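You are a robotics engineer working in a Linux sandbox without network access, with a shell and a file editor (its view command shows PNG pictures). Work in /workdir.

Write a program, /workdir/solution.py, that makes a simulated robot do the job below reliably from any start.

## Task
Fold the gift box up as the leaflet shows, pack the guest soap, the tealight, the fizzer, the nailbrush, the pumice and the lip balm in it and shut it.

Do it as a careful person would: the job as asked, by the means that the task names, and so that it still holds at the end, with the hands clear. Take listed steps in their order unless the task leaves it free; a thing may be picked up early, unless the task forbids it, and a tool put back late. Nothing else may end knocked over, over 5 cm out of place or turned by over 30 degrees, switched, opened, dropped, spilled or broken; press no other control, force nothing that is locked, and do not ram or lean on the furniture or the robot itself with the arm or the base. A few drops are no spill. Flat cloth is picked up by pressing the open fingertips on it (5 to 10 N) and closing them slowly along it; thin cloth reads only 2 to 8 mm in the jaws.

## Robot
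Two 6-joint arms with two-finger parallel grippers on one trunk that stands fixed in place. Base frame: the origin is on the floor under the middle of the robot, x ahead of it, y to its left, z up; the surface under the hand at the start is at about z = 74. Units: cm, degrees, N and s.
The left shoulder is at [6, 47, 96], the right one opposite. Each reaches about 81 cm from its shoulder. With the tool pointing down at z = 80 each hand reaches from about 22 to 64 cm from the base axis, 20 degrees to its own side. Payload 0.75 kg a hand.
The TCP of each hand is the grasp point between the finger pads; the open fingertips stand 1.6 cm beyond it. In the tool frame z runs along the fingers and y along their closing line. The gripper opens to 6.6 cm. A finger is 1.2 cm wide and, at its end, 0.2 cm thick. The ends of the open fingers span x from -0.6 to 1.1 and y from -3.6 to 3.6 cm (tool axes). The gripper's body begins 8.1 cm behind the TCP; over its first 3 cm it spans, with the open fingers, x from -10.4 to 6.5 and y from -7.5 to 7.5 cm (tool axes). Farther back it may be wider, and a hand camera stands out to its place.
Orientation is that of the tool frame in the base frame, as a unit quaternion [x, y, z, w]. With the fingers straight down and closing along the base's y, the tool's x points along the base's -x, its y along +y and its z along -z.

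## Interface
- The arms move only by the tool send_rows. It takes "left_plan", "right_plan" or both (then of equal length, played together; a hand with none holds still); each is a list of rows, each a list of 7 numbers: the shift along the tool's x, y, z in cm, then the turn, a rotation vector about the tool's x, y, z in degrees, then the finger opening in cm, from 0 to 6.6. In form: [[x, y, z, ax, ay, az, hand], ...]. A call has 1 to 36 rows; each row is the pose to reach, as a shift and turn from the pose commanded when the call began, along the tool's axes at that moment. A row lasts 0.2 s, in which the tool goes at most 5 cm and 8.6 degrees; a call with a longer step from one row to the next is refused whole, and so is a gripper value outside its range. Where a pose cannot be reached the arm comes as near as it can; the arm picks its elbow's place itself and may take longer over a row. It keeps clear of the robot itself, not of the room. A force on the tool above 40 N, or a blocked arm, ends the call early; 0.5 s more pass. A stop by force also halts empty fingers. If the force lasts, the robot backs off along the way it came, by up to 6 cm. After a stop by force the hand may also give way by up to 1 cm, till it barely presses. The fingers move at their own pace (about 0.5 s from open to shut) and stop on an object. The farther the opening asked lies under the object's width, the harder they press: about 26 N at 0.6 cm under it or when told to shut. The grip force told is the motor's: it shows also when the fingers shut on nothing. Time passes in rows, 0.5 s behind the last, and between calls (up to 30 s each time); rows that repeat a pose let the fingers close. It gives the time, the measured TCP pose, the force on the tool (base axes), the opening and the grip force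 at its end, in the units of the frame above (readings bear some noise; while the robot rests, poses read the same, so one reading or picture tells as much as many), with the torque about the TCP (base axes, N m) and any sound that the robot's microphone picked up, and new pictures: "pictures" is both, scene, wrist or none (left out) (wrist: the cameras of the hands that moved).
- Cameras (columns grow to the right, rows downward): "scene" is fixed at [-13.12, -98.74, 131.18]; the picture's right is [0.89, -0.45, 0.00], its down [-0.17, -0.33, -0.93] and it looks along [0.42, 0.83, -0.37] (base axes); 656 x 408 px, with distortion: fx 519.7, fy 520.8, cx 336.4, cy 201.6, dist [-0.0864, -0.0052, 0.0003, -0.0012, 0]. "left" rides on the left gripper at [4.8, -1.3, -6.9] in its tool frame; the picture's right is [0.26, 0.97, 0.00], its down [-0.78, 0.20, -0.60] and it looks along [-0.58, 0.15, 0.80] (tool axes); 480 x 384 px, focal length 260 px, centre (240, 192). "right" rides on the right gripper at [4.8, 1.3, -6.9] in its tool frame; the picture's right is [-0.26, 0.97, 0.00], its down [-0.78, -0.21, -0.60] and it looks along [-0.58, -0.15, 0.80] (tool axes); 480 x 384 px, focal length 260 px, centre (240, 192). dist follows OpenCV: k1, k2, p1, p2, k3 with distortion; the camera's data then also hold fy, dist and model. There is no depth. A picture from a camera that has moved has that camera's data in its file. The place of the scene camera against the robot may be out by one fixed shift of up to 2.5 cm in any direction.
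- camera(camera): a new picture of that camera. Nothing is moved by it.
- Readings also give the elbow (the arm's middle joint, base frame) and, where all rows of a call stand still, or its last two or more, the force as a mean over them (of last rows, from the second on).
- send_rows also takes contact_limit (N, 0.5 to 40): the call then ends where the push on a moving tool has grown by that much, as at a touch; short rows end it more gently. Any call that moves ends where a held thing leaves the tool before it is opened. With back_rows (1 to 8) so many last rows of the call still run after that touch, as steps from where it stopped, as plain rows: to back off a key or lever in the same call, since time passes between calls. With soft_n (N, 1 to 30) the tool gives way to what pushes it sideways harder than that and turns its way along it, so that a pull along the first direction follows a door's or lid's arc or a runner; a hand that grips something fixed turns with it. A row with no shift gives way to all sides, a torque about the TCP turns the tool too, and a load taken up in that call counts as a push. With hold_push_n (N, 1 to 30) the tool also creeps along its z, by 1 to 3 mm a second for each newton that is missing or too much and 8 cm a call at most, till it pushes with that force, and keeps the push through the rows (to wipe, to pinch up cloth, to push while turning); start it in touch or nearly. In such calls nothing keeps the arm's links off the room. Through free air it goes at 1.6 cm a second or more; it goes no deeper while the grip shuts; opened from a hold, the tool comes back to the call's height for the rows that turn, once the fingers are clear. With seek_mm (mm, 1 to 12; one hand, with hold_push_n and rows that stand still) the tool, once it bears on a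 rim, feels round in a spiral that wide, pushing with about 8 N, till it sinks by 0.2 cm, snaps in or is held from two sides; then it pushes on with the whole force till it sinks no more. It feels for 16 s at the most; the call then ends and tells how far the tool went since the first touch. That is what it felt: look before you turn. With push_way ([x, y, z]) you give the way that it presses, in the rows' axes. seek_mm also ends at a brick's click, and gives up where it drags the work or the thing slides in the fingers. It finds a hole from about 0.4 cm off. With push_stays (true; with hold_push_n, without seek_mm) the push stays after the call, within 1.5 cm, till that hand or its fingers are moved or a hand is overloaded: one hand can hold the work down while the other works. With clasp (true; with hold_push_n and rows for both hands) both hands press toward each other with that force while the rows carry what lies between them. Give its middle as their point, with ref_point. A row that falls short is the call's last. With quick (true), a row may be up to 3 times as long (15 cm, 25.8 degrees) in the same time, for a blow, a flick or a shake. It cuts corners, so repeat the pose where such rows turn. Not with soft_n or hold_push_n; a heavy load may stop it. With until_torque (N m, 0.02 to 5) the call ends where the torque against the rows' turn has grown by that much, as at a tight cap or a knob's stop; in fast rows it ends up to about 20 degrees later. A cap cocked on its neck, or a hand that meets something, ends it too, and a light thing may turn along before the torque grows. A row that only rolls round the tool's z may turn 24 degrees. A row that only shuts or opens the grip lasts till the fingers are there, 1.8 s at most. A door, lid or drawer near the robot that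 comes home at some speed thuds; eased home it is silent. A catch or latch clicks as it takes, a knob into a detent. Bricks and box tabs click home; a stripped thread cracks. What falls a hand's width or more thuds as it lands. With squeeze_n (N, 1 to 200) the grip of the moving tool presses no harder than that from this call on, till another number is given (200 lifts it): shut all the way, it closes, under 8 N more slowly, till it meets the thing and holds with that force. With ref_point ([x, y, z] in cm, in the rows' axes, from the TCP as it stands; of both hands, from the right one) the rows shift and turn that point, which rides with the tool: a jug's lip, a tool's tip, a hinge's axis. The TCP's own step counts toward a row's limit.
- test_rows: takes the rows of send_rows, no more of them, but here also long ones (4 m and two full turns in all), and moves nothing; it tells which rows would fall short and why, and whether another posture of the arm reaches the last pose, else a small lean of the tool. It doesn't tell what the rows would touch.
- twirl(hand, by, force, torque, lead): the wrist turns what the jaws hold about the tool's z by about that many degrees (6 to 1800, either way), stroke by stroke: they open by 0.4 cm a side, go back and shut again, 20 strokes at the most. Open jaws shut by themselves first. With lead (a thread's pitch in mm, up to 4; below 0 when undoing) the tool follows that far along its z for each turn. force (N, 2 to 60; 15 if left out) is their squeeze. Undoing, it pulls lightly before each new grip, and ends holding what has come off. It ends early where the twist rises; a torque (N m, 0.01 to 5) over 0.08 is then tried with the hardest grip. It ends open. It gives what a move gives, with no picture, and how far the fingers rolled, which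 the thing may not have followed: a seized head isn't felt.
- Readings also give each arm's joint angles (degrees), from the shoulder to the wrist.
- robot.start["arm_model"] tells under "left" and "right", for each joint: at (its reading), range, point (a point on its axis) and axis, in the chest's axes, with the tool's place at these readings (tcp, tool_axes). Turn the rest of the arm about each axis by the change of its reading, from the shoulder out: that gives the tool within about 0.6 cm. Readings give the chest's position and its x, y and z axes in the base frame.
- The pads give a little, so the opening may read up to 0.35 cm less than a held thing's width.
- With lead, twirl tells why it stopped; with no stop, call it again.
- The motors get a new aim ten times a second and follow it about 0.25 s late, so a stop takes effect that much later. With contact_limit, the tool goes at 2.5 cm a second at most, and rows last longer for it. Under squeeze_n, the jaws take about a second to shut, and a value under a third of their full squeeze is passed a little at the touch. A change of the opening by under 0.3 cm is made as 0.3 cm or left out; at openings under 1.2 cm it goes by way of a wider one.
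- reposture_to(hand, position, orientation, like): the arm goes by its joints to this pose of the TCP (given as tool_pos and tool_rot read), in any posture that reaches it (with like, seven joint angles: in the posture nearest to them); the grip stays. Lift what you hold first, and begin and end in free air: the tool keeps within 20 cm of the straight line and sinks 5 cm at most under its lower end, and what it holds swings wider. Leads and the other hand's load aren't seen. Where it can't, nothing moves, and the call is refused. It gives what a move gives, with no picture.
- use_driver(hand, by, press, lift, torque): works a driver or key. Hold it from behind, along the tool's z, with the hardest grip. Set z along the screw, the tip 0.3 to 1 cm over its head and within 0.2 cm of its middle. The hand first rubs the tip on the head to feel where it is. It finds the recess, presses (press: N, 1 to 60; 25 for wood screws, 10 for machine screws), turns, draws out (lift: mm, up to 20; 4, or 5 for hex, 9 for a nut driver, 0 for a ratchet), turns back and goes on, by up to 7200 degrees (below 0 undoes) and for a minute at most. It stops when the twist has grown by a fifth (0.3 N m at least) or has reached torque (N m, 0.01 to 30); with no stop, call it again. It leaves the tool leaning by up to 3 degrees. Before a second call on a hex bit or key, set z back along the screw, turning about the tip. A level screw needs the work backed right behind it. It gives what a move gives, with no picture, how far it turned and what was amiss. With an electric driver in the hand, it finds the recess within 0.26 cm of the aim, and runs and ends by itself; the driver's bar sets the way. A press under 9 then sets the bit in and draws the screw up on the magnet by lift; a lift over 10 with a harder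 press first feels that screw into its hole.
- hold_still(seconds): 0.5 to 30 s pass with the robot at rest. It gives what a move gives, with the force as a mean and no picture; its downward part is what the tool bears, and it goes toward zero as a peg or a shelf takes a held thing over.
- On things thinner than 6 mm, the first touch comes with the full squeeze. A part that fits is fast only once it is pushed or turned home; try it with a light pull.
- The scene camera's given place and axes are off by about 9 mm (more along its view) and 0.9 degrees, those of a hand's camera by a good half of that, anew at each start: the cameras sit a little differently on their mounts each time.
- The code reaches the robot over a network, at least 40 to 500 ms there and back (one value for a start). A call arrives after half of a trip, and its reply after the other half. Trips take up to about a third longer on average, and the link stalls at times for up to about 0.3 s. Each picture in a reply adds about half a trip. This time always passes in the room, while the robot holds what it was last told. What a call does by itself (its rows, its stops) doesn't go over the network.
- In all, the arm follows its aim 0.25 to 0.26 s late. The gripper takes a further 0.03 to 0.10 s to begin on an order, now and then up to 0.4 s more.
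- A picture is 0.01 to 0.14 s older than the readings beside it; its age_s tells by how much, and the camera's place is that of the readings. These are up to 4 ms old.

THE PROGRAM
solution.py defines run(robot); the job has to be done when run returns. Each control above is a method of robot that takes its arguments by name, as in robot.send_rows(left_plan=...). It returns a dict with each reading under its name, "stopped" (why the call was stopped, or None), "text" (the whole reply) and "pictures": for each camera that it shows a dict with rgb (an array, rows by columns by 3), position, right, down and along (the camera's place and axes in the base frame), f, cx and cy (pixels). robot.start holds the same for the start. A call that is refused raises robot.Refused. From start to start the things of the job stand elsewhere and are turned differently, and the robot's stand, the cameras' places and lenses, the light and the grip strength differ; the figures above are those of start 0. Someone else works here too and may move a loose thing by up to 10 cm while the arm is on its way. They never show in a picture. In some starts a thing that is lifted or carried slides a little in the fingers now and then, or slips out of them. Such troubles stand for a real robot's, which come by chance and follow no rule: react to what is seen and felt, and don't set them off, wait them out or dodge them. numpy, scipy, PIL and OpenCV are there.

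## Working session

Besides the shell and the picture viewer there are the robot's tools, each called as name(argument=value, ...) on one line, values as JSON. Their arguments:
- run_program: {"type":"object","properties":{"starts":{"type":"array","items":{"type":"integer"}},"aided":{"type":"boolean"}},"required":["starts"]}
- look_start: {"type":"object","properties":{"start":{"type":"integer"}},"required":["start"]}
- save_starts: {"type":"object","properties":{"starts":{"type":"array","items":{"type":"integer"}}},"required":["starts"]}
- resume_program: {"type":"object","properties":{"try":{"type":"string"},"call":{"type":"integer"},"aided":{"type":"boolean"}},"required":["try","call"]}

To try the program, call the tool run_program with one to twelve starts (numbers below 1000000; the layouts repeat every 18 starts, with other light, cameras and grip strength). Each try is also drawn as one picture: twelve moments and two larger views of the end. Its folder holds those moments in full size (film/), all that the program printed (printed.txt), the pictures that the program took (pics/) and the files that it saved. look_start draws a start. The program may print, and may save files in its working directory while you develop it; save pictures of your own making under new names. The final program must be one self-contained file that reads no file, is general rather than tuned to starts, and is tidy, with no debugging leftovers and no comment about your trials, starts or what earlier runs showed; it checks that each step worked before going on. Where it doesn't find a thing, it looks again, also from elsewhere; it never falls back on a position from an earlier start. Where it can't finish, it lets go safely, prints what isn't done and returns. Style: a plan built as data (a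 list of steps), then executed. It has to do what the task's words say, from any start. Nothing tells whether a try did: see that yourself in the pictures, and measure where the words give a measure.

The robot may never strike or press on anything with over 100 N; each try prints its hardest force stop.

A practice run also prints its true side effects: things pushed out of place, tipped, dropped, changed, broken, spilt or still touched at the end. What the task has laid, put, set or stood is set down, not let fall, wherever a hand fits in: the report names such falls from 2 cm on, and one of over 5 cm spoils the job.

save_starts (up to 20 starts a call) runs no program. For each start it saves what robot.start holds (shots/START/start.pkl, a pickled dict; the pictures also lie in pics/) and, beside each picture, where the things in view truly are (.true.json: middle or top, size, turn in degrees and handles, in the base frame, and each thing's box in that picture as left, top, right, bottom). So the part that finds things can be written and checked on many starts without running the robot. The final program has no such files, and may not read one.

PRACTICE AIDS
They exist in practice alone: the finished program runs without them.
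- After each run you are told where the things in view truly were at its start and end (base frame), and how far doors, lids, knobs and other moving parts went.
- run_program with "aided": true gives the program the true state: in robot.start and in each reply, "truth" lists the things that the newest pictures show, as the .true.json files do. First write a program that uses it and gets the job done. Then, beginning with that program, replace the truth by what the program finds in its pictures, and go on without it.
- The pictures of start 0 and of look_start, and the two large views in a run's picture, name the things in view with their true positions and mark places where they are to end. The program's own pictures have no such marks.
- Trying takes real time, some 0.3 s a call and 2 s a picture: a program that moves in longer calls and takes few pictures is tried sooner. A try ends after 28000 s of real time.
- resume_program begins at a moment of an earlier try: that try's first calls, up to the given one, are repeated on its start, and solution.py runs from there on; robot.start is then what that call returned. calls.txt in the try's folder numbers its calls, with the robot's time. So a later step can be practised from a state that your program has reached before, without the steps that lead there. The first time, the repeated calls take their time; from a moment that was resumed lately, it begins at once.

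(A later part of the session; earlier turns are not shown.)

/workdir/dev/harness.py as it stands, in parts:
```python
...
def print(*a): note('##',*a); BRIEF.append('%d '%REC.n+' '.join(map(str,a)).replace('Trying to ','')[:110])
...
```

run_program(starts=[144,163,128,129,131,132,133,134,136,137,138,141])

```text
start 144: the program ran to its end; ended at 1120 s after 454 calls; force stops 0; side effects: none; picture: runs/080_start144/film.png
truly, at the start (base frame, cm): gift box middle [42.5, 11.0, 74.1], turned 179.0 degrees; guest soap middle [32.1, 39.8, 74.9], turned -34.0 degrees; gift box inside top [42.5, 10.8, 74.3], turned 179.0 degrees; tealight middle [49.9, 47.4, 74.8], turned -75.0 degrees; fizzer middle [41.1, 34.4, 74.9], turned 77.0 degrees; nailbrush middle [54.8, -31.2, 74.9], turned 130.0 degrees; pumice middle [64.9, -18.9, 74.9], turned -116.0 degrees; lip balm middle [36.8, -27.8, 74.9], turned 26.0 degrees; gift box right lid wing middle [31.8, -8.2, 74.1], turned to 0.0 degrees (shut 90.0, open 0.0); gift box lid middle [42.3, -8.0, 74.1], turned to 0.0 degrees (shut 90.0, open 0.0); gift box right back ear middle [30.9, 1.5, 74.1], turned to 0.0 degrees (shut 90.0, open 0.0); gift box back wall middle [42.4, 1.2, 74.1], turned to -0.0 degrees (shut 90.0, open 0.0); gift box lid flap middle [42.1, -16.8, 74.1], turned to 0.0 degrees (shut 90.0, open 0.0); gift box right side middle [31.0, 11.2, 74.1], turned to 0.0 degrees (shut 90.0, open 0.0); gift box inner wall middle [42.7, 26.1, 74.1], turned to 0.0 degrees (shut 90.0, open 0.0); gift box left lid wing middle [52.7, -8.5, 74.1], turned to 0.0 degrees (shut 90.0, open 0.0)
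truly, at the end (base frame, cm): gift box middle [39.1, -0.5, 74.1], turned -175.0 degrees; guest soap middle [43.8, -2.5, 75.2], turned 94.0 degrees; gift box inside top [39.1, -0.7, 74.3], turned -175.0 degrees; tealight middle [37.9, 2.3, 75.1], turned 167.0 degrees; fizzer middle [33.5, 1.9, 75.2], turned 51.0 degrees; nailbrush middle [39.3, -3.1, 75.2], turned 96.0 degrees; pumice middle [34.4, -4.0, 75.2], turned -85.0 degrees; lip balm middle [43.2, 3.4, 75.2], turned -14.0 degrees; gift box wall top middle [38.5, 6.6, 78.9], turned to 82.7 degrees (shut 90.0, open 0.0); gift box back wall middle [39.8, -8.0, 76.5], turned to 87.5 degrees (shut 90.0, open 0.0); gift box front wall middle [38.5, 6.9, 76.5], turned to 89.4 degrees (shut 90.0, open 0.0); gift box left back ear middle [46.2, -7.0, 76.5], turned to 89.6 degrees (shut 90.0, open 0.0); gift box inner wall middle [38.6, 6.2, 76.6], turned to 96.3 degrees (shut 90.0, open 0.0); gift box lid middle [39.2, -1.2, 78.5], turned to 95.2 degrees (shut 90.0, open 0.0); leaflet middle [70.9, 12.7, 87.3], turned -88.0 degrees
truly, parts that move: gift box right lid wing turns from 90 (shut) to 0 (open) degrees: 0 at the start, 0 to 172 on the way, 91.2 at the end; gift box lid turns from 90 (shut) to 0 (open) degrees: 0 at the start, -0.4 to 95.2 on the way, 95.2 at the end; gift box right back ear turns from 90 (shut) to 0 (open) degrees: 0 at the start, -78.9 to 169.5 on the way, 89.4 at the end; gift box back wall turns from 90 (shut) to 0 (open) degrees: -0 at the start, -0.1 to 90.5 on the way, 87.5 at the end; gift box lid flap turns from 90 (shut) to 0 (open) degrees: 0 at the start, 0 to 121.3 on the way, 84.4 at the end; gift box right side turns from 90 (shut) to 0 (open) degrees: 0 at the start, 0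 to 161.4 on the way, 89.7 at the end; gift box inner wall turns from 90 (shut) to 0 (open) degrees: 0 at the start, -0.5 to 109.8 on the way, 96.3 at the end; gift box left lid wing turns from 90 (shut) to 0 (open) degrees: 0 at the start, 0 to 172 on the way, 88.8 at the end
The box is folded, packed and shut.

start 163: the program ran to its end; ended at 1090 s after 438 calls; force stops 0; side effects: none; picture: runs/080_start163/film.png
truly, at the start (base frame, cm): gift box middle [49.9, -15.4, 74.1], turned 14.0 degrees; guest soap middle [50.5, 25.0, 74.9], turned -20.0 degrees; gift box inside top [49.9, -15.2, 74.3], turned 14.0 degrees; tealight middle [46.1, 35.4, 74.8], turned 77.0 degrees; fizzer middle [36.5, 26.5, 74.9], turned -120.0 degrees; nailbrush middle [55.9, -49.7, 74.9], turned -102.0 degrees; pumice middle [34.2, -39.6, 74.9], turned -78.0 degrees; lip balm middle [56.6, -39.7, 74.9], turned 109.0 degrees; gift box left lid wing middle [35.0, 0.8, 74.1], turned to 0.0 degrees (shut 90.0, open 0.0); gift box lid flap middle [43.1, 11.6, 74.1], turned to 0.0 degrees (shut 90.0, open 0.0); gift box lid middle [45.3, 3.1, 74.1], turned to 0.0 degrees (shut 90.0, open 0.0); gift box left side middle [38.8, -18.2, 74.1], turned to 0.0 degrees (shut 90.0, open 0.0); gift box left front ear middle [41.2, -27.8, 74.1], turned to -0.0 degrees (shut 90.0, open 0.0); gift box left back ear middle [36.4, -8.7, 74.1], turned to 0.0 degrees (shut 90.0, open 0.0); gift box back wall middle [47.5, -5.9, 74.1], turned to -0.0 degrees (shut 90.0, open 0.0); gift box right lid wing middle [55.4, 5.9, 74.1], turned to 0.0 degrees (shut 90.0, open 0.0)
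truly, at the end (base frame, cm): gift box inside top [37.1, -2.8, 74.3], turned -6.0 degrees; gift box wall top middle [36.4, -10.1, 78.9], turned to 83.0 degrees (shut 90.0, open 0.0); gift box front wall middle [36.4, -10.4, 76.5], turned to 89.4 degrees (shut 90.0, open 0.0); gift box inner wall middle [36.5, -9.7, 76.6], turned to 96.1 degrees (shut 90.0, open 0.0); gift box lid middle [37.2, -2.3, 78.5], turned to 95.2 degrees (shut 90.0, open 0.0); gift box back wall middle [37.9, 4.5, 76.5], turned to 87.5 degrees (shut 90.0, open 0.0); gift box right side middle [46.2, -3.9, 76.5], turned to 91.6 degrees (shut 90.0, open 0.0)
truly, parts that move: gift box left lid wing turns from 90 (shut) to 0 (open) degrees: 0 at the start, 0 to 172 on the way, 90.5 at the end; gift box lid flap turns from 90 (shut) to 0 (open) degrees: 0 at the start, 0 to 122.7 on the way, 84.5 at the end; gift box lid turns from 90 (shut) to 0 (open) degrees: 0 at the start, -0.5 to 95.2 on the way, 95.2 at the end; gift box left side turns from 90 (shut) to 0 (open) degrees: 0 at the start, 0 to 160.8 on the way, 89.7 at the end; gift box left front ear turns from 90 (shut) to 0 (open) degrees: -0 at the start, -78.3 to 165.5 on the way, 89.6 at the end; gift box left back ear turns from 90 (shut) to 0 (open) degrees: 0 at the start, -78.2 to 172 on the way, 89.6 at the end; gift box back wall turns from 90 (shut) to 0 (open) degrees: -0 at the start, -0.4 to 90.5 on the way, 87.5 at the end; gift box right lid wing turns from 90 (shut) to 0 (open) degrees: 0 at the start, 0 to 172 on the way, 91.2 at the end
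The box is folded, packed and shut.

start 128: the program ran to its end; ended at 1189 s after 434 calls; force stops 0; side effects: none; picture: runs/080_start128/film.png
truly, at the start (base frame, cm): gift box middle [44.0, -4.9, 74.1], turned 172.0 degrees; guest soap middle [44.0, 30.3, 74.9], turned -146.0 degrees; gift box inside top [44.0, -5.1, 74.3], turned 172.0 degrees; tealight middle [43.7, 20.1, 74.8], turned 145.0 degrees; fizzer middle [55.6, 30.8, 74.9], turned -121.0 degrees; nailbrush middle [61.4, -27.0, 74.9], turned 167.0 degrees; pumice middle [54.0, -47.4, 74.9], turned -47.0 degrees; lip balm middle [44.0, -40.2, 74.9], turned 29.0 degrees; gift box right front ear middle [34.0, 6.6, 74.1], turned to -0.0 degrees (shut 90.0, open 0.0); gift box inner wall middle [46.1, 10.0, 74.1], turned to 0.0 degrees (shut 90.0, open 0.0); gift box wall top middle [45.8, 7.4, 74.1], turned to -0.0 degrees (shut 90.0, open 0.0); gift box front wall middle [45.4, 4.8, 74.1], turned to -0.0 degrees (shut 90.0, open 0.0); gift box right side middle [32.6, -3.3, 74.1], turned to 0.0 degrees (shut 90.0, open 0.0); gift box right back ear middle [31.3, -12.9, 74.1], turned to 0.0 degrees (shut 90.0, open 0.0); gift box right lid wing middle [30.9, -22.6, 74.1], turned to 0.0 degrees (shut 90.0, open 0.0); gift box back wall middle [42.7, -14.6, 74.1], turned to -0.0 degrees (shut 90.0, open 0.0)
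truly, at the end (base frame, cm): gift box middle [37.0, -6.9, 74.1], turned -176.0 degrees; guest soap middle [41.6, -9.9, 75.2], turned 95.0 degrees; gift box inside top [37.0, -7.0, 74.3], turned -176.0 degrees; tealight middle [36.0, -4.2, 75.1], turned -48.0 degrees; fizzer middle [31.4, -4.7, 75.2], turned -176.0 degrees; nailbrush middle [37.0, -10.1, 75.2], turned -86.0 degrees; pumice middle [32.1, -9.8, 75.2], turned 94.0 degrees; gift box back wall middle [37.5, -14.4, 76.5], turned to 87.5 degrees (shut 90.0, open 0.0); gift box left back ear middle [44.0, -13.5, 76.5], turned to 89.4 degrees (shut 90.0, open 0.0); gift box right back ear middle [31.0, -14.4, 76.5], turned to 89.4 degrees (shut 90.0, open 0.0); gift box lid middle [37.0, -7.6, 78.5], turned to 95.2 degrees (shut 90.0, open 0.0); gift box left lid wing middle [45.6, -6.8, 76.7], turned to 93.9 degrees (shut 90.0, open 0.0); gift box left side middle [46.1, -6.2, 76.5], turned to 90.1 degrees (shut 90.0, open 0.0); gift box right lid wing middle [28.5, -8.0, 76.7], turned to 94.5 degrees (shut 90.0, open 0.0); gift box right side middle [27.9, -7.5, 76.5], turned to 90.4 degrees (shut 90.0, open 0.0); gift box wall top middle [36.5, 0.2, 78.9], turned to 82.2 degrees (shut 90.0, open 0.0)
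truly, parts that move: gift box right front ear turns from 90 (shut) to 0 (open) degrees: -0 at the start, -78.9 to 165.2 on the way, 89.6 at the end; gift box inner wall turns from 90 (shut) to 0 (open) degrees: 0 at the start, -1.1 to 110 on the way, 96.9 at the end; gift box wall top turns from 90 (shut) to 0 (open) degrees: -0 at the start, -1.4 to 98.7 on the way, 82.2 at the end; gift box front wall turns from 90 (shut) to 0 (open) degrees: -0 at the start, -0 to 90.6 on the way, 89.4 at the end; gift box right side turns from 90 (shut) to 0 (open) degrees: 0 at the start, 0 to 161.7 on the way, 90.4 at the end; gift box right back ear turns from 90 (shut) to 0 (open) degrees: 0 at the start, -78.9 to 167.2 on the way, 89.4 at the end; gift box right lid wing turns from 90 (shut) to 0 (open) degrees: 0 at the start, 0 to 172 on the way, 94.5 at the end; gift box back wall turns from 90 (shut) to 0 (open) degrees: -0 at the start, -0.8 to 90.6 on the way, 87.5 at the end
The box is folded, packed and shut.

start 129: the program ran to its end; ended at 1135 s after 425 calls; force stops 0; side effects: none; picture: runs/080_start129/film.png
truly, at the start (base frame, cm): gift box middle [42.8, 4.8, 74.1], turned 164.0 degrees; guest soap middle [36.6, 38.4, 74.9], turned -63.0 degrees; gift box inside top [42.7, 4.7, 74.3], turned 164.0 degrees; tealight middle [35.7, 29.9, 74.8], turned 30.0 degrees; fizzer middle [47.4, 38.9, 74.9], turned -8.0 degrees; nailbrush middle [60.4, -45.5, 74.9], turned 103.0 degrees; pumice middle [45.9, -40.6, 74.9], turned 53.0 degrees; lip balm middle [37.7, -33.1, 74.9], turned -5.0 degrees; gift box lid flap middle [34.9, -21.9, 74.1], turned to 0.0 degrees (shut 90.0, open 0.0); gift box lid middle [37.4, -13.4, 74.1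], turned to 0.0 degrees (shut 90.0, open 0.0); gift box right lid wing middle [27.3, -10.7, 74.1], turned to 0.0 degrees (shut 90.0, open 0.0); gift box right side middle [31.7, 8.1, 74.1], turned to 0.0 degrees (shut 90.0, open 0.0); gift box back wall middle [40.0, -4.5, 74.1], turned to -0.0 degrees (shut 90.0, open 0.0); gift box right back ear middle [29.0, -1.2, 74.1], turned to 0.0 degrees (shut 90.0, open 0.0); gift box left lid wing middle [47.4, -16.7, 74.1], turned to 0.0 degrees (shut 90.0, open 0.0); gift box right front ear middle [34.6, 17.7, 74.1], turned to -0.0 degrees (shut 90.0, open 0.0)
truly, at the end (base frame, cm): gift box middle [36.6, -4.1, 74.1], turned -177.0 degrees; guest soap middle [41.7, -6.8, 75.2], turned 93.0 degrees; gift box inside top [36.7, -4.3, 74.3], turned -177.0 degrees; tealight middle [35.3, -0.9, 75.1], turned -88.0 degrees; fizzer middle [31.2, -1.6, 75.2], turned -38.0 degrees; nailbrush middle [36.5, -6.9, 75.2], turned -87.0 degrees; pumice middle [31.6, -7.6, 75.2], turned -87.0 degrees; lip balm middle [40.6, -0.8, 75.2], turned -64.0 degrees; gift box back wall middle [37.0, -11.6, 76.5], turned to 87.5 degrees (shut 90.0, open 0.0); gift box left back ear middle [43.5, -10.9, 76.5], turned to 89.4 degrees (shut 90.0, open 0.0); gift box right back ear middle [30.5, -11.5, 76.5], turned to 89.4 degrees (shut 90.0, open 0.0); gift box lid middle [36.7, -4.8, 78.5], turned to 95.2 degrees (shut 90.0, open 0.0); gift box wall top middle [36.3, 3.0, 78.9], turned to 86.0 degrees (shut 90.0, open 0.0); gift box left lid wing middle [45.3, -4.2, 76.7], turned to 91.3 degrees (shut 90.0, open 0.0); gift box left side middle [45.8, -3.6, 76.5], turned to 90.6 degrees (shut 90.0, open 0.0); gift box front wall middle [36.3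, 3.3, 76.5], turned to 89.4 degrees (shut 90.0, open 0.0)
truly, parts that move: gift box lid flap turns from 90 (shut) to 0 (open) degrees: 0 at the start, 0 to 124.3 on the way, 84.4 at the end; gift box lid turns from 90 (shut) to 0 (open) degrees: 0 at the start, -0.4 to 95.2 on the way, 95.2 at the end; gift box right lid wing turns from 90 (shut) to 0 (open) degrees: 0 at the start, 0 to 172 on the way, 92.1 at the end; gift box right side turns from 90 (shut) to 0 (open) degrees: 0 at the start, 0 to 161.6 on the way, 90 at the end; gift box back wall turns from 90 (shut) to 0 (open) degrees: -0 at the start, -0.5 to 87.6 on the way, 87.5 at the end; gift box right back ear turns from 90 (shut) to 0 (open) degrees: 0 at the start, -78.9 to 167.2 on the way, 89.4 at the end; gift box left lid wing turns from 90 (shut) to 0 (open) degrees: 0 at the start, 0 to 172 on the way, 91.3 at the end; gift box right front ear turns from 90 (shut) to 0 (open) degrees: -0 at the start, -78.9 to 166.2 on the way, 89.6 at the end
The box is folded, packed and shut.

start 131: the program ran to its end; ended at 1068 s after 435 calls; force stops 0; side effects: none; picture: runs/080_start131/film.png
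truly, at the start (base frame, cm): gift box middle [35.9, 0.7, 74.1], turned -166.0 degrees; guest soap middle [31.9, 25.0, 74.9], turned 123.0 degrees; gift box inside top [36.0, 0.5, 74.3], turned -166.0 degrees; tealight middle [41.6, 26.9, 74.8], turned -153.0 degrees; fizzer middle [54.6, 26.5, 74.9], turned 27.0 degrees; nailbrush middle [63.1, -43.4, 74.9], turned -1.0 degrees; pumice middle [54.2, -31.5, 74.9], turned -18.0 degrees; lip balm middle [29.9, -33.2, 74.9], turned 54.0 degrees; gift box front wall middle [33.6, 10.2, 74.1], turned to -0.0 degrees (shut 90.0, open 0.0); gift box wall top middle [32.9, 12.8, 74.1], turned to -0.0 degrees (shut 90.0, open 0.0); gift box inner wall middle [32.3, 15.4, 74.1], turned to 0.0 degrees (shut 90.0, open 0.0); gift box right front ear middle [22.4, 7.6, 74.1], turned to -0.0 degrees (shut 90.0, open 0.0); gift box left front ear middle [44.7, 13.2, 74.1], turned to -0.0 degrees (shut 90.0, open 0.0); gift box right lid wing middle [30.4, -20.6, 74.1], turned to 0.0 degrees (shut 90.0, open 0.0); gift box right side middle [24.8, -2.1, 74.1], turned to 0.0 degrees (shut 90.0, open 0.0); gift box left side middle [47.1, 3.5, 74.1], turned to 0.0 degrees (shut 90.0, open 0.0)
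truly, at the end (base frame, cm): gift box middle [37.1, -3.5, 74.1], turned -176.0 degrees; guest soap middle [41.5, -5.7, 75.2], turned -86.0 degrees; gift box inside top [37.2, -3.7, 74.3], turned -176.0 degrees; tealight middle [35.6, -0.6, 75.1], turned 16.0 degrees; fizzer middle [31.7, -1.2, 75.2], turned -60.0 degrees; nailbrush middle [37.2, -6.8, 75.2], turned 93.0 degrees; pumice middle [32.3, -7.3, 75.2], turned -86.0 degrees; lip balm middle [40.9, -0.7, 75.2], turned -2.0 degrees; gift box back wall middle [37.7, -11.0, 76.5], turned to 87.5 degrees (shut 90.0, open 0.0); gift box left back ear middle [44.1, -10.1, 76.5], turned to 89.4 degrees (shut 90.0, open 0.0); gift box right back ear middle [31.1, -11.1, 76.5], turned to 89.4 degrees (shut 90.0, open 0.0); gift box lid middle [37.2, -4.2, 78.5], turned to 95.2 degrees (shut 90.0, open 0.0); gift box wall top middle [36.6, 3.6, 78.9], turned to 81.8 degrees (shut 90.0, open 0.0); gift box left lid wing middle [45.8, -3.4, 76.7], turned to 90.5 degrees (shut 90.0, open 0.0); gift box front wall middle [36.6, 3.9, 76.5], turned to 89.4 degrees (shut 90.0, open 0.0); gift box inner wall middle [36.7, 3.2, 76.6], turned to 97.2 degrees (shut 90.0, open 0.0)
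truly, parts that move: gift box front wall turns from 90 (shut) to 0 (open) degrees: -0 at the start, -0 to 90.7 on the way, 89.4 at the end; gift box wall top turns from 90 (shut) to 0 (open) degrees: -0 at the start, -1.2 to 98.7 on the way, 81.8 at the end; gift box inner wall turns from 90 (shut) to 0 (open) degrees: 0 at the start, -0.9 to 109.5 on the way, 97.2 at the end; gift box right front ear turns from 90 (shut) to 0 (open) degrees: -0 at the start, -78.9 to 164.6 on the way, 89.6 at the end; gift box left front ear turns from 90 (shut) to 0 (open) degrees: -0 at the start, -78.8 to 156.9 on the way, 89.6 at the end; gift box right lid wing turns from 90 (shut) to 0 (open) degrees: 0 at the start, 0 to 172 on the way, 91.1 at the end; gift box right side turns from 90 (shut) to 0 (open) degrees: 0 at the start, 0 to 161.6 on the way, 89.7 at the end; gift box left side turns from 90 (shut) to 0 (open) degrees: 0 at the start, 0 to 161 on the way, 89.7 at the end
Trying to pack the guest soap: the guest soap is not in the fingers.
The box is folded, packed and shut.

start 132: the program ran to its end; ended at 1169 s after 444 calls; force stops 0; side effects: none; picture: runs/080_start132/film.png
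truly, at the start (base frame, cm): gift box middle [43.5, -3.2, 74.1], turned 159.0 degrees; guest soap middle [43.2, 35.1, 74.9], turned -23.0 degrees; gift box inside top [43.4, -3.4, 74.3], turned 159.0 degrees; tealight middle [37.2, 26.5, 74.8], turned -85.0 degrees; fizzer middle [47.0, 23.7, 74.9], turned -148.0 degrees; nailbrush middle [53.0, -27.4, 74.9], turned -34.0 degrees; pumice middle [50.1, -41.0, 74.9], turned -28.0 degrees; lip balm middle [25.8, -35.6, 74.9], turned 25.0 degrees; gift box right front ear middle [36.3, 10.2, 74.1], turned to -0.0 degrees (shut 90.0, open 0.0); gift box right lid wing middle [26.8, -17.6, 74.1], turned to 0.0 degrees (shut 90.0, open 0.0); gift box lid middle [36.7, -21.0, 74.1], turned to 0.0 degrees (shut 90.0, open 0.0); gift box right side middle [32.7, 0.8, 74.1], turned to 0.0 degrees (shut 90.0, open 0.0); gift box right back ear middle [29.3, -8.2, 74.1], turned to 0.0 degrees (shut 90.0, open 0.0); gift box back wall middle [40.0, -12.4, 74.1], turned to -0.0 degrees (shut 90.0, open 0.0); gift box lid flap middle [33.6, -29.3, 74.1], turned to 0.0 degrees (shut 90.0, open 0.0); gift box wall top middle [47.9, 8.4, 74.1], turned to -0.0 degrees (shut 90.0, open 0.0)
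truly, at the end (base frame, cm): gift box middle [37.2, -6.9, 74.1], turned -174.0 degrees; guest soap middle [41.8, -8.6, 75.2], turned 96.0 degrees; gift box inside top [37.2, -7.1, 74.3], turned -174.0 degrees; tealight middle [35.4, -4.1, 75.1], turned 160.0 degrees; fizzer middle [31.6, -4.8, 75.2], turned 158.0 degrees; nailbrush middle [37.2, -10.0, 75.2], turned 96.0 degrees; pumice middle [32.6, -10.4, 75.2], turned -85.0 degrees; lip balm middle [40.6, -3.6, 75.2], turned -28.0 degrees; gift box back wall middle [38.0, -14.4, 76.5], turned to 87.5 degrees (shut 90.0, open 0.0); gift box left back ear middle [44.4, -13.3, 76.5], turned to 89.4 degrees (shut 90.0, open 0.0); gift box right back ear middle [31.5, -14.6, 76.5], turned to 89.4 degrees (shut 90.0, open 0.0); gift box lid middle [37.2, -7.6, 78.5], turned to 95.2 degrees (shut 90.0, open 0.0); gift box left lid wing middle [45.8, -6.5, 76.7], turned to 92.4 degrees (shut 90.0, open 0.0); gift box right lid wing middle [28.7, -8.3, 76.7], turned to 93.2 degrees (shut 90.0, open 0.0); gift box left side middle [46.2, -5.9, 76.5], turned to 90.2 degrees (shut 90.0, open 0.0); gift box right side middle [28.1, -7.9, 76.5], turned to 90.1 degrees (shut 90.0, open 0.0)
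truly, parts that move: gift box right front ear turns from 90 (shut) to 0 (open) degrees: -0 at the start, -78.9 to 162.6 on the way, 89.6 at the end; gift box right lid wing turns from 90 (shut) to 0 (open) degrees: 0 at the start, 0 to 172 on the way, 93.2 at the end; gift box lid turns from 90 (shut) to 0 (open) degrees: 0 at the start, -0.5 to 95.2 on the way, 95.2 at the end; gift box right side turns from 90 (shut) to 0 (open) degrees: 0 at the start, 0 to 161.4 on the way, 90.1 at the end; gift box right back ear turns from 90 (shut) to 0 (open) degrees: 0 at the start, -78.9 to 167.7 on the way, 89.4 at the end; gift box back wall turns from 90 (shut) to 0 (open) degrees: -0 at the start, -0 to 90.5 on the way, 87.5 at the end; gift box lid flap turns from 90 (shut) to 0 (open) degrees: 0 at the start, 0 to 122.6 on the way, 84.4 at the end; gift box wall top turns from 90 (shut) to 0 (open) degrees: -0 at the start, -1.6 to 98.4 on the way, 84.8 at the end
Trying to pack the guest soap: the guest soap is not in the fingers.
The box is folded, packed and shut.

start 133: the program ran to its end; ended at 1300 s after 530 calls; force stops 0; side effects: none; picture: runs/080_start133/film.png
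truly, at the start (base frame, cm): gift box middle [42.9, -10.2, 74.1], turned -169.0 degrees; guest soap middle [48.2, 33.7, 74.9], turned -3.0 degrees; gift box inside top [42.9, -10.4, 74.3], turned -169.0 degrees; tealight middle [28.0, 13.8, 74.8], turned -135.0 degrees; fizzer middle [54.6, 21.5, 74.9], turned -2.0 degrees; nailbrush middle [58.4, -49.4, 74.9], turned 61.0 degrees; pumice middle [34.9, -50.9, 74.9], turned -84.0 degrees; lip balm middle [27.6, -30.3, 74.9], turned 52.0 degrees; gift box inner wall middle [39.9, 4.6, 74.1], turned to 0.0 degrees (shut 90.0, open 0.0); gift box wall top middle [40.4, 2.0, 74.1], turned to -0.0 degrees (shut 90.0, open 0.0); gift box front wall middle [40.9, -0.6, 74.1], turned to -0.0 degrees (shut 90.0, open 0.0); gift box right front ear middle [29.6, -2.7, 74.1], turned to -0.0 degrees (shut 90.0, open 0.0); gift box right lid wing middle [36.4, -31.2, 74.1], turned to 0.0 degrees (shut 90.0, open 0.0); gift box left front ear middle [52.2, 1.8, 74.1], turned to -0.0 degrees (shut 90.0, open 0.0); gift box right side middle [31.6, -12.5, 74.1], turned to 0.0 degrees (shut 90.0, open 0.0); gift box right back ear middle [33.5, -22.0, 74.1], turned to 0.0 degrees (shut 90.0, open 0.0)
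truly, at the end (base frame, cm): gift box middle [36.9, -2.6, 74.1], turned -173.0 degrees; guest soap middle [41.7, -5.3, 75.2], turned -85.0 degrees; gift box inside top [36.9, -2.7, 74.3], turned -173.0 degrees; tealight middle [35.6, 0.3, 75.1], turned 97.0 degrees; fizzer middle [31.2, -0.4, 75.2], turned -100.0 degrees; nailbrush middle [37.0, -5.5, 75.2], turned 96.0 degrees; pumice middle [32.6, -6.4, 75.2], turned 97.0 degrees; lip balm middle [40.6, 1.2, 75.2], turned 43.0 degrees; gift box back wall middle [37.8, -10.0, 76.5], turned to 87.5 degrees (shut 90.0, open 0.0); gift box left back ear middle [44.2, -8.8, 76.5], turned to 89.4 degrees (shut 90.0, open 0.0); gift box right back ear middle [31.3, -10.4, 76.5], turned to 89.4 degrees (shut 90.0, open 0.0); gift box wall top middle [36.0, 4.5, 78.9], turned to 80.3 degrees (shut 90.0, open 0.0); gift box lid middle [37.0, -3.3, 78.5], turned to 95.2 degrees (shut 90.0, open 0.0); gift box front wall middle [36.0, 4.8, 76.5], turned to 89.5 degrees (shut 90.0, open 0.0); gift box inner wall middle [36.0, 4.1, 76.7], turned to 98.7 degrees (shut 90.0, open 0.0)
truly, parts that move: gift box inner wall turns from 90 (shut) to 0 (open) degrees: 0 at the start, -0.5 to 110 on the way, 98.7 at the end; gift box wall top turns from 90 (shut) to 0 (open) degrees: -0 at the start, -0.5 to 98.4 on the way, 80.3 at the end; gift box front wall turns from 90 (shut) to 0 (open) degrees: -0 at the start, -0 to 91.1 on the way, 89.5 at the end; gift box right front ear turns from 90 (shut) to 0 (open) degrees: -0 at the start, -78.3 to 167.5 on the way, 89.6 at the end; gift box right lid wing turns from 90 (shut) to 0 (open) degrees: 0 at the start, 0 to 172 on the way, 92 at the end; gift box left front ear turns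 from 90 (shut) to 0 (open) degrees: -0 at the start, -74.5 to 154.7 on the way, 89.6 at the end; gift box right side turns from 90 (shut) to 0 (open) degrees: 0 at the start, 0 to 160.7 on the way, 89.9 at the end; gift box right back ear turns from 90 (shut) to 0 (open) degrees: 0 at the start, -78.3 to 169.4 on the way, 89.4 at the end
Trying to roll the front wall over and lock it: the tabs do not click in.
The box is folded, packed and shut.

start 134: the program ran to its end; ended at 1084 s after 446 calls; force stops 0; side effects: none; picture: runs/080_start134/film.png
truly, at the start (base frame, cm): gift box middle [37.6, 5.9, 74.1], turned 166.0 degrees; guest soap middle [27.7, 30.7, 74.9], turned 89.0 degrees; gift box inside top [37.5, 5.7, 74.3], turned 166.0 degrees; tealight middle [36.4, 30.5, 74.8], turned -51.0 degrees; fizzer middle [48.4, 28.8, 74.9], turned 172.0 degrees; nailbrush middle [30.0, -31.1, 74.9], turned -46.0 degrees; pumice middle [45.1, -37.0, 74.9], turned 58.0 degrees; lip balm middle [53.5, -43.9, 74.9], turned 80.0 degrees; gift box wall top middle [40.5, 18.0, 74.1], turned to -0.0 degrees (shut 90.0, open 0.0); gift box front wall middle [39.9, 15.4, 74.1], turned to -0.0 degrees (shut 90.0, open 0.0); gift box inner wall middle [41.2, 20.6, 74.1], turned to 0.0 degrees (shut 90.0, open 0.0); gift box right front ear middle [28.8, 18.3, 74.1], turned to -0.0 degrees (shut 90.0, open 0.0); gift box right side middle [26.4, 8.6, 74.1], turned to 0.0 degrees (shut 90.0, open 0.0); gift box left front ear middle [51.1, 12.9, 74.1], turned to -0.0 degrees (shut 90.0, open 0.0); gift box lid middle [33.1, -12.6, 74.1], turned to 0.0 degrees (shut 90.0, open 0.0); gift box back wall middle [35.3, -3.6, 74.1], turned to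 -0.0 degrees (shut 90.0, open 0.0)
truly, at the end (base frame, cm): gift box inside top [39.1, -2.7, 74.3], turned -168.0 degrees; gift box back wall middle [40.7, -9.8, 76.5], turned to 87.5 degrees (shut 90.0, open 0.0); gift box wall top middle [37.6, 4.5, 78.9], turned to 80.1 degrees (shut 90.0, open 0.0); gift box lid middle [39.2, -3.2, 78.5], turned to 95.1 degrees (shut 90.0, open 0.0); gift box front wall middle [37.5, 4.8, 76.5], turned to 89.5 degrees (shut 90.0, open 0.0); gift box right lid wing middle [30.7, -4.8, 76.7], turned to 90.4 degrees (shut 90.0, open 0.0); gift box inner wall middle [37.6, 4.1, 76.7], turned to 98.9 degrees (shut 90.0, open 0.0); gift box right side middle [30.1, -4.4, 76.5], turned to 89.7 degrees (shut 90.0, open 0.0); gift box lid flap middle [37.7, 3.6, 76.3], turned to 84.6 degrees (shut 90.0, open 0.0)
truly, parts that move: gift box wall top turns from 90 (shut) to 0 (open) degrees: -0 at the start, -0.5 to 98.6 on the way, 80.1 at the end; gift box front wall turns from 90 (shut) to 0 (open) degrees: -0 at the start, -0 to 90.7 on the way, 89.5 at the end; gift box inner wall turns from 90 (shut) to 0 (open) degrees: 0 at the start, -0.5 to 109.9 on the way, 98.9 at the end; gift box right front ear turns from 90 (shut) to 0 (open) degrees: -0 at the start, -78.9 to 164.8 on the way, 89.6 at the end; gift box right side turns from 90 (shut) to 0 (open) degrees: 0 at the start, 0 to 161.4 on the way, 89.7 at the end; gift box left front ear turns from 90 (shut) to 0 (open) degrees: -0 at the start, -78.9 to 167.9 on the way, 89.6 at the end; gift box lid turns from 90 (shut) to 0 (open) degrees: 0 at the start, -0.6 to 95.1 on the way, 95.1 at the end; gift box back wall turns from 90 (shut) to 0 (open) degrees: -0 at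 the start, -0.6 to 90.5 on the way, 87.5 at the end
The box is folded, packed and shut.

start 136: the program ran to its end; ended at 1098 s after 433 calls; force stops 0; side effects: none; picture: runs/080_start136/film.png
truly, at the start (base frame, cm): gift box middle [33.7, -1.3, 74.1], turned -160.0 degrees; guest soap middle [29.0, 24.0, 74.9], turned 144.0 degrees; gift box inside top [33.7, -1.5, 74.3], turned -160.0 degrees; tealight middle [40.0, 23.4, 74.8], turned 177.0 degrees; fizzer middle [46.4, 22.3, 74.9], turned -62.0 degrees; nailbrush middle [34.4, -38.4, 74.9], turned -28.0 degrees; pumice middle [53.3, -33.5, 74.9], turned -71.0 degrees; lip balm middle [44.8, -44.4, 74.9], turned -175.0 degrees; gift box left front ear middle [41.1, 11.9, 74.1], turned to -0.0 degrees (shut 90.0, open 0.0); gift box wall top middle [29.5, 10.4, 74.1], turned to -0.0 degrees (shut 90.0, open 0.0); gift box front wall middle [30.4, 7.9, 74.1], turned to -0.0 degrees (shut 90.0, open 0.0); gift box lid flap middle [43.1, -27.5, 74.1], turned to 0.0 degrees (shut 90.0, open 0.0); gift box inner wall middle [28.6, 12.9, 74.1], turned to 0.0 degrees (shut 90.0, open 0.0); gift box left side middle [44.5, 2.5, 74.1], turned to 0.0 degrees (shut 90.0, open 0.0); gift box lid middle [40.1, -19.3, 74.1], turned to 0.0 degrees (shut 90.0, open 0.0); gift box right lid wing middle [30.3, -23.1, 74.1], turned to 0.0 degrees (shut 90.0, open 0.0)
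truly, at the end (base frame, cm): gift box middle [38.2, -6.4, 74.1], turned -176.0 degrees; guest soap middle [43.3, -9.3, 75.2], turned 93.0 degrees; gift box inside top [38.2, -6.5, 74.3], turned -176.0 degrees; tealight middle [37.0, -3.9, 75.1], turned 60.0 degrees; fizzer middle [32.4, -4.2, 75.2], turned -90.0 degrees; nailbrush middle [38.1, -10.1, 75.2], turned -87.0 degrees; pumice middle [33.4, -10.0, 75.2], turned 93.0 degrees; gift box back wall middle [38.7, -13.9, 76.5], turned to 87.5 degrees (shut 90.0, open 0.0); gift box left back ear middle [45.2, -13.0, 76.5], turned to 89.5 degrees (shut 90.0, open 0.0); gift box right back ear middle [32.2, -13.9, 76.5], turned to 89.4 degrees (shut 90.0, open 0.0); gift box lid middle [38.2, -7.1, 78.5], turned to 95.2 degrees (shut 90.0, open 0.0); gift box left lid wing middle [46.8, -6.3, 76.7], turned to 92.0 degrees (shut 90.0, open 0.0); gift box right lid wing middle [29.6, -7.5, 76.7], turned to 92.3 degrees (shut 90.0, open 0.0); gift box left side middle [47.3, -5.7, 76.5], turned to 89.7 degrees (shut 90.0, open 0.0); gift box right side middle [29.1, -7.0, 76.5], turned to 89.9 degrees (shut 90.0, open 0.0); gift box wall top middle [37.7, 0.7, 78.9], turned to 80.9 degrees (shut 90.0, open 0.0)
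truly, parts that move: gift box left front ear turns from 90 (shut) to 0 (open) degrees: -0 at the start, -78.9 to 150 on the way, 89.6 at the end; gift box wall top turns from 90 (shut) to 0 (open) degrees: -0 at the start, -0.5 to 98.6 on the way, 80.9 at the end; gift box front wall turns from 90 (shut) to 0 (open) degrees: -0 at the start, -0 to 90.6 on the way, 89.5 at the end; gift box lid flap turns from 90 (shut) to 0 (open) degrees: 0 at the start, 0 to 121.6 on the way, 84.4 at the end; gift box inner wall turns from 90 (shut) to 0 (open) degrees: 0 at the start, -0.1 to 109.8 on the way, 98.1 at the end; gift box left side turns from 90 (shut) to 0 (open) degrees: 0 at the start, 0 to 161.2 on the way, 89.7 at the end; gift box lid turns from 90 (shut) to 0 (open) degrees: 0 at the start, -0.6 to 95.2 on the way, 95.2 at the end; gift box right lid wing turns from 90 (shut) to 0 (open) degrees: 0 at the start, 0 to 172 on the way, 92.3 at the end
The box is folded, packed and shut.

start 137: the program ran to its end; ended at 1230 s after 473 calls; force stops 0; side effects: none; picture: runs/080_start137/film.png
truly, at the start (base frame, cm): gift box middle [40.6, -0.1, 74.1], turned -154.0 degrees; guest soap middle [36.4, 24.0, 74.9], turned 142.0 degrees; gift box inside top [40.6, -0.3, 74.3], turned -154.0 degrees; tealight middle [47.5, 29.8, 74.8], turned 31.0 degrees; fizzer middle [37.1, 36.1, 74.9], turned 37.0 degrees; nailbrush middle [40.8, -44.1, 74.9], turned 126.0 degrees; pumice middle [48.2, -37.9, 74.9], turned 135.0 degrees; lip balm middle [35.6, -31.2, 74.9], turned -57.0 degrees; gift box inner wall middle [34.0, 13.5, 74.1], turned to 0.0 degrees (shut 90.0, open 0.0); gift box wall top middle [35.1, 11.1, 74.1], turned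 to -0.0 degrees (shut 90.0, open 0.0); gift box front wall middle [36.3, 8.7, 74.1], turned to -0.0 degrees (shut 90.0, open 0.0); gift box right back ear middle [34.5, -13.9, 74.1], turned to 0.0 degrees (shut 90.0, open 0.0); gift box right front ear middle [25.9, 3.8, 74.1], turned to -0.0 degrees (shut 90.0, open 0.0); gift box right side middle [30.2, -5.2, 74.1], turned to 0.0 degrees (shut 90.0, open 0.0); gift box right lid wing middle [39.6, -22.1, 74.1], turned to 0.0 degrees (shut 90.0, open 0.0); gift box left front ear middle [46.5, 13.9, 74.1], turned to -0.0 degrees (shut 90.0, open 0.0)
truly, at the end (base frame, cm): gift box middle [37.4, 0.4, 74.1], turned -176.0 degrees; guest soap middle [42.3, -1.9, 75.2], turned -85.0 degrees; gift box inside top [37.4, 0.2, 74.3], turned -176.0 degrees; tealight middle [36.4, 3.0, 75.1], turned -86.0 degrees; fizzer middle [32.1, 2.6, 75.2], turned 9.0 degrees; nailbrush middle [37.5, -2.8, 75.2], turned -86.0 degrees; pumice middle [32.7, -3.2, 75.2], turned 93.0 degrees; lip balm middle [41.8, 3.6, 75.2], turned -145.0 degrees; gift box wall top middle [36.9, 7.5, 78.9], turned to 78.7 degrees (shut 90.0, open 0.0); gift box front wall middle [36.9, 7.8, 76.5], turned to 89.5 degrees (shut 90.0, open 0.0); gift box back wall middle [37.9, -7.1, 76.5], turned to 87.5 degrees (shut 90.0, open 0.0); gift box inner wall middle [37.0, 7.1, 76.7], turned to 100.3 degrees (shut 90.0, open 0.0); gift box left back ear middle [44.3, -6.3, 76.5], turned to 89.6 degrees (shut 90.0, open 0.0); gift box right back ear middle [31.3, -7.1, 76.5], turned to 89.4 degrees (shut 90.0, open 0.0); gift box lid middle [37.4, -0.3, 78.5], turned to 95.2 degrees (shut 90.0, open 0.0)
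truly, parts that move: gift box inner wall turns from 90 (shut) to 0 (open) degrees: 0 at the start, -1 to 109.4 on the way, 100.3 at the end; gift box wall top turns from 90 (shut) to 0 (open) degrees: -0 at the start, -1.4 to 98.7 on the way, 78.7 at the end; gift box front wall turns from 90 (shut) to 0 (open) degrees: -0 at the start, -0 to 90.7 on the way, 89.5 at the end; gift box right back ear turns from 90 (shut) to 0 (open) degrees: 0 at the start, -78.9 to 168 on the way, 89.4 at the end; gift box right front ear turns from 90 (shut) to 0 (open) degrees: -0 at the start, -78.9 to 164.1 on the way, 89.6 at the end; gift box right side turns from 90 (shut) to 0 (open) degrees: 0 at the start, 0 to 161.8 on the way, 89.7 at the end; gift box right lid wing turns from 90 (shut) to 0 (open) degrees: 0 at the start, 0 to 172 on the way, 92.7 at the end; gift box left front ear turns from 90 (shut) to 0 (open) degrees: -0 at the start, -78.9 to 171.2 on the way, 89.6 at the end
The box is folded, packed and shut.

start 138: the program ran to its end; ended at 1004 s after 422 calls; force stops 0; side effects: none; picture: runs/080_start138/film.png
truly, at the start (base frame, cm): gift box middle [43.9, 0.7, 74.1], turned 27.0 degrees; guest soap middle [59.8, 27.6, 74.9], turned -12.0 degrees; gift box inside top [43.8, 0.9, 74.3], turned 27.0 degrees; tealight middle [47.8, 32.7, 74.8], turned -120.0 degrees; fizzer middle [40.1, 36.8, 74.9], turned 67.0 degrees; nailbrush middle [47.6, -35.4, 74.9], turned -120.0 degrees; pumice middle [34.0, -40.3, 74.9], turned 164.0 degrees; lip balm middle [36.2, -29.7, 74.9], turned 48.0 degrees; gift box lid middle [35.3, 17.7, 74.1], turned to 0.0 degrees (shut 90.0, open 0.0); gift box left lid wing middle [25.8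, 13.2, 74.1], turned to 0.0 degrees (shut 90.0, open 0.0); gift box back wall middle [39.5, 9.4, 74.1], turned to -0.0 degrees (shut 90.0, open 0.0); gift box left back ear middle [29.3, 4.2, 74.1], turned to 0.0 degrees (shut 90.0, open 0.0); gift box lid flap middle [31.4, 25.6, 74.1], turned to 0.0 degrees (shut 90.0, open 0.0); gift box left front ear middle [38.1, -13.4, 74.1], turned to -0.0 degrees (shut 90.0, open 0.0); gift box right lid wing middle [44.6, 22.7, 74.1], turned to 0.0 degrees (shut 90.0, open 0.0); gift box right back ear middle [49.8, 14.6, 74.1], turned to 0.0 degrees (shut 90.0, open 0.0)
truly, at the end (base frame, cm): gift box wall top middle [36.7, -15.2, 78.9], turned to 80.5 degrees (shut 90.0, open 0.0); gift box front wall middle [36.6, -15.5, 76.5], turned to 89.5 degrees (shut 90.0, open 0.0); gift box inner wall middle [36.7, -14.8, 76.7], turned to 98.5 degrees (shut 90.0, open 0.0); gift box lid middle [36.9, -7.4, 78.5], turned to 95.0 degrees (shut 90.0, open 0.0); gift box right side middle [46.1, -8.4, 76.5], turned to 89.7 degrees (shut 90.0, open 0.0); gift box left lid wing middle [28.3, -7.3, 76.8], turned to 92.0 degrees (shut 90.0, open 0.0); gift box left side middle [27.8, -7.7, 76.5], turned to 89.7 degrees (shut 90.0, open 0.0)
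truly, parts that move: gift box lid turns from 90 (shut) to 0 (open) degrees: 0 at the start, -0.4 to 95 on the way, 95 at the end; gift box left lid wing turns from 90 (shut) to 0 (open) degrees: 0 at the start, 0 to 172 on the way, 92 at the end; gift box back wall turns from 90 (shut) to 0 (open) degrees: -0 at the start, -0 to 90.5 on the way, 87.5 at the end; gift box left back ear turns from 90 (shut) to 0 (open) degrees: 0 at the start, -78.9 to 172 on the way, 89.4 at the end; gift box lid flap turns from 90 (shut) to 0 (open) degrees: 0 at the start, 0 to 121.2 on the way, 84.7 at the end; gift box left front ear turns from 90 (shut) to 0 (open) degrees: -0 at the start, -78.9 to 168 on the way, 89.6 at the end; gift box right lid wing turns from 90 (shut) to 0 (open) degrees: 0 at the start, 0 to 172 on the way, 92.5 at the end; gift box right back ear turns from 90 (shut) to 0 (open) degrees: 0 at the start, -77.5 to 160.2 on the way, 89.4 at the end
The box is folded, packed and shut.

start 141: the program ran to its end; ended at 1029 s after 453 calls; force stops 0; side effects: none; picture: runs/080_start141/film.png
truly, at the start (base frame, cm): gift box middle [39.7, 0.5, 74.1], turned 155.0 degrees; guest soap middle [37.5, 29.7, 74.9], turned 149.0 degrees; gift box inside top [39.6, 0.3, 74.3], turned 155.0 degrees; tealight middle [34.0, 36.6, 74.8], turned 114.0 degrees; fizzer middle [48.4, 35.9, 74.9], turned 45.0 degrees; nailbrush middle [35.1, -38.5, 74.9], turned 71.0 degrees; pumice middle [47.9, -30.3, 74.9], turned -123.0 degrees; lip balm middle [60.8, -39.3, 74.9], turned -165.0 degrees; gift box right front ear middle [33.5, 14.4, 74.1], turned to -0.0 degrees (shut 90.0, open 0.0); gift box right lid wing middle [22.1, -12.7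, 74.1], turned to 0.0 degrees (shut 90.0, open 0.0); gift box right back ear middle [25.2, -3.5, 74.1], turned to 0.0 degrees (shut 90.0, open 0.0); gift box right side middle [29.3, 5.3, 74.1], turned to 0.0 degrees (shut 90.0, open 0.0); gift box lid middle [31.7, -16.8, 74.1], turned to 0.0 degrees (shut 90.0, open 0.0); gift box back wall middle [35.6, -8.4, 74.1], turned to -0.0 degrees (shut 90.0, open 0.0); gift box front wall middle [43.8, 9.4, 74.1], turned to -0.0 degrees (shut 90.0, open 0.0); gift box wall top middle [45.0, 11.8, 74.1], turned to -0.0 degrees (shut 90.0, open 0.0)
truly, at the end (base frame, cm): gift box middle [36.6, -8.6, 74.1], turned 174.0 degrees; guest soap middle [41.0, -12.4, 75.2], turned 83.0 degrees; gift box inside top [36.6, -8.8, 74.3], turned 174.0 degrees; tealight middle [35.9, -6.1, 75.1], turned -15.0 degrees; fizzer middle [31.3, -5.4, 75.2], turned -8.0 degrees; nailbrush middle [36.1, -11.3, 75.2], turned -95.0 degrees; pumice middle [31.4, -11.4, 75.2], turned 84.0 degrees; lip balm middle [41.6, -6.0, 75.2], turned -37.0 degrees; gift box left back ear middle [42.3, -16.4, 76.5], turned to 89.4 degrees (shut 90.0, open 0.0); gift box back wall middle [35.8, -16.1, 76.5], turned to 87.4 degrees (shut 90.0, open 0.0); gift box lid middle [36.6, -9.3, 78.6], turned to 94.6 degrees (shut 90.0, open 0.0); gift box left lid wing middle [45.2, -10.0, 76.8], turned to 91.4 degrees (shut 90.0, open 0.0); gift box left side middle [45.8, -9.6, 76.5], turned to 89.7 degrees (shut 90.0, open 0.0); gift box right lid wing middle [27.9, -8.1, 76.8], turned to 88.0 degrees (shut 90.0, open 0.0); gift box wall top middle [37.4, -1.5, 78.9], turned to 80.7 degrees (shut 90.0, open 0.0); gift box right side middle [27.5, -7.6, 76.5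], turned to 89.6 degrees (shut 90.0, open 0.0)
truly, parts that move: gift box right front ear turns from 90 (shut) to 0 (open) degrees: -0 at the start, -78.9 to 163.9 on the way, 89.6 at the end; gift box right lid wing turns from 90 (shut) to 0 (open) degrees: 0 at the start, 0 to 172 on the way, 88 at the end; gift box right back ear turns from 90 (shut) to 0 (open) degrees: 0 at the start, -78.9 to 171.2 on the way, 89.5 at the end; gift box right side turns from 90 (shut) to 0 (open) degrees: 0 at the start, 0 to 161.5 on the way, 89.6 at the end; gift box lid turns from 90 (shut) to 0 (open) degrees: 0 at the start, -0.5 to 94.6 on the way, 94.6 at the end; gift box back wall turns from 90 (shut) to 0 (open) degrees: -0 at the start, -0 to 90.5 on the way, 87.4 at the end; gift box front wall turns from 90 (shut) to 0 (open) degrees: -0 at the start, -0 to 90.6 on the way, 89.5 at the end; gift box wall top turns from 90 (shut) to 0 (open) degrees: -0 at the start, -0 to 98.5 on the way, 80.7 at the end
Trying to roll the front wall over and lock it: the tabs do not click in.
The box is folded, packed and shut.
```

```bash
cd /workdir; cat src_080/*.py | cmp - solution.py && echo same; cp solution.py final_080.py; cat dev/packed.py; python dev/packed.py 080 3; ls runs | grep ^080; for d in runs/080_*; do echo $d; cat $d/printed.txt; done
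```

```text
same
# packed.py run: the wrist picture after the last thing was laid, for each start
import sys,glob,cv2,numpy as np
tiles=[]
for d in sorted(glob.glob(f'/workdir/runs/{sys.argv[1]}_start*')):
    p=sorted(glob.glob(d+'/pics/*.png'))
    im=cv2.imread(p[-int(sys.argv[2]) if len(sys.argv)>2 else -4]); im=cv2.resize(im[:300,40:440],(320,240)); cv2.putText(im,d.split('start')[1],(4,20),0,0.7,(0,0,255),2); tiles.append(im)
while len(tiles)%4: tiles.append(0*tiles[0])
cv2.imwrite('/workdir/v/a.png',np.vstack([np.hstack(tiles[i:i+4]) for i in range(0,len(tiles),4)]))
080_start128
080_start129
080_start131
080_start132
080_start133
080_start134
080_start136
080_start137
080_start138
080_start141
080_start144
080_start163
runs/080_start128
The box is folded, packed and shut.
runs/080_start129
The box is folded, packed and shut.
runs/080_start131
Trying to pack the guest soap: the guest soap is not in the fingers.
The box is folded, packed and shut.
runs/080_start132
Trying to pack the guest soap: the guest soap is not in the fingers.
The box is folded, packed and shut.
runs/080_start133
Trying to roll the front wall over and lock it: the tabs do not click in.
The box is folded, packed and shut.
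runs/080_start134
The box is folded, packed and shut.
runs/080_start136
The box is folded, packed and shut.
runs/080_start137
The box is folded, packed and shut.
runs/080_start138
The box is folded, packed and shut.
runs/080_start141
Trying to roll the front wall over and lock it: the tabs do not click in.
The box is folded, packed and shut.
runs/080_start144
The box is folded, packed and shut.
runs/080_start163
The box is folded, packed and shut.
```

View /workdir/v/a.png

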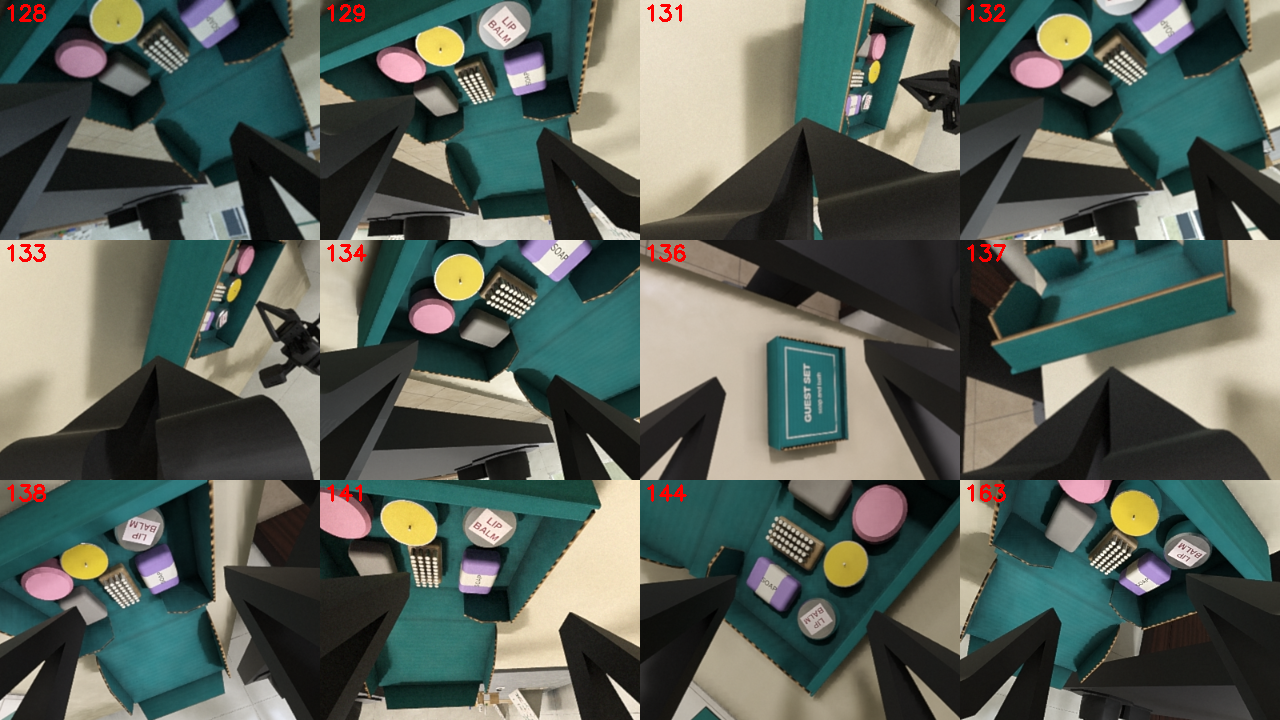

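```bash
cd /workdir; python - <<'E'
import glob,cv2,numpy as np
rows=[]
for s in (128,134,136):
    p=sorted(glob.glob(f'runs/080_start{s}/pics/*.png'))
    t=[]
    for q in p[-8:-2]:
        im=cv2.resize(cv2.imread(q),(260,208)); cv2.putText(im,f'{s} '+q.split('/')[-1][:-4],(4,18),0,0.5,(0,0,255),2); t.append(im)
    rows.append(np.hstack(t))
cv2.imwrite('v/b.png',np.vstack(rows))
im=cv2.imread('runs/080_start128/film.png'); print(im.shape)
import os; print(sorted(os.listdir('runs/080_start128/film')))
E
```

```text
(1000, 1280, 3)
['00_0s.png', '01_41s.png', '02_81s.png', '03_134s.png', '04_193s.png', '05_270s.png', '06_382s.png', '07_542s.png', '08_711s.png', '09_882s.png', '10_1034s.png', '11_1189s.png']
```

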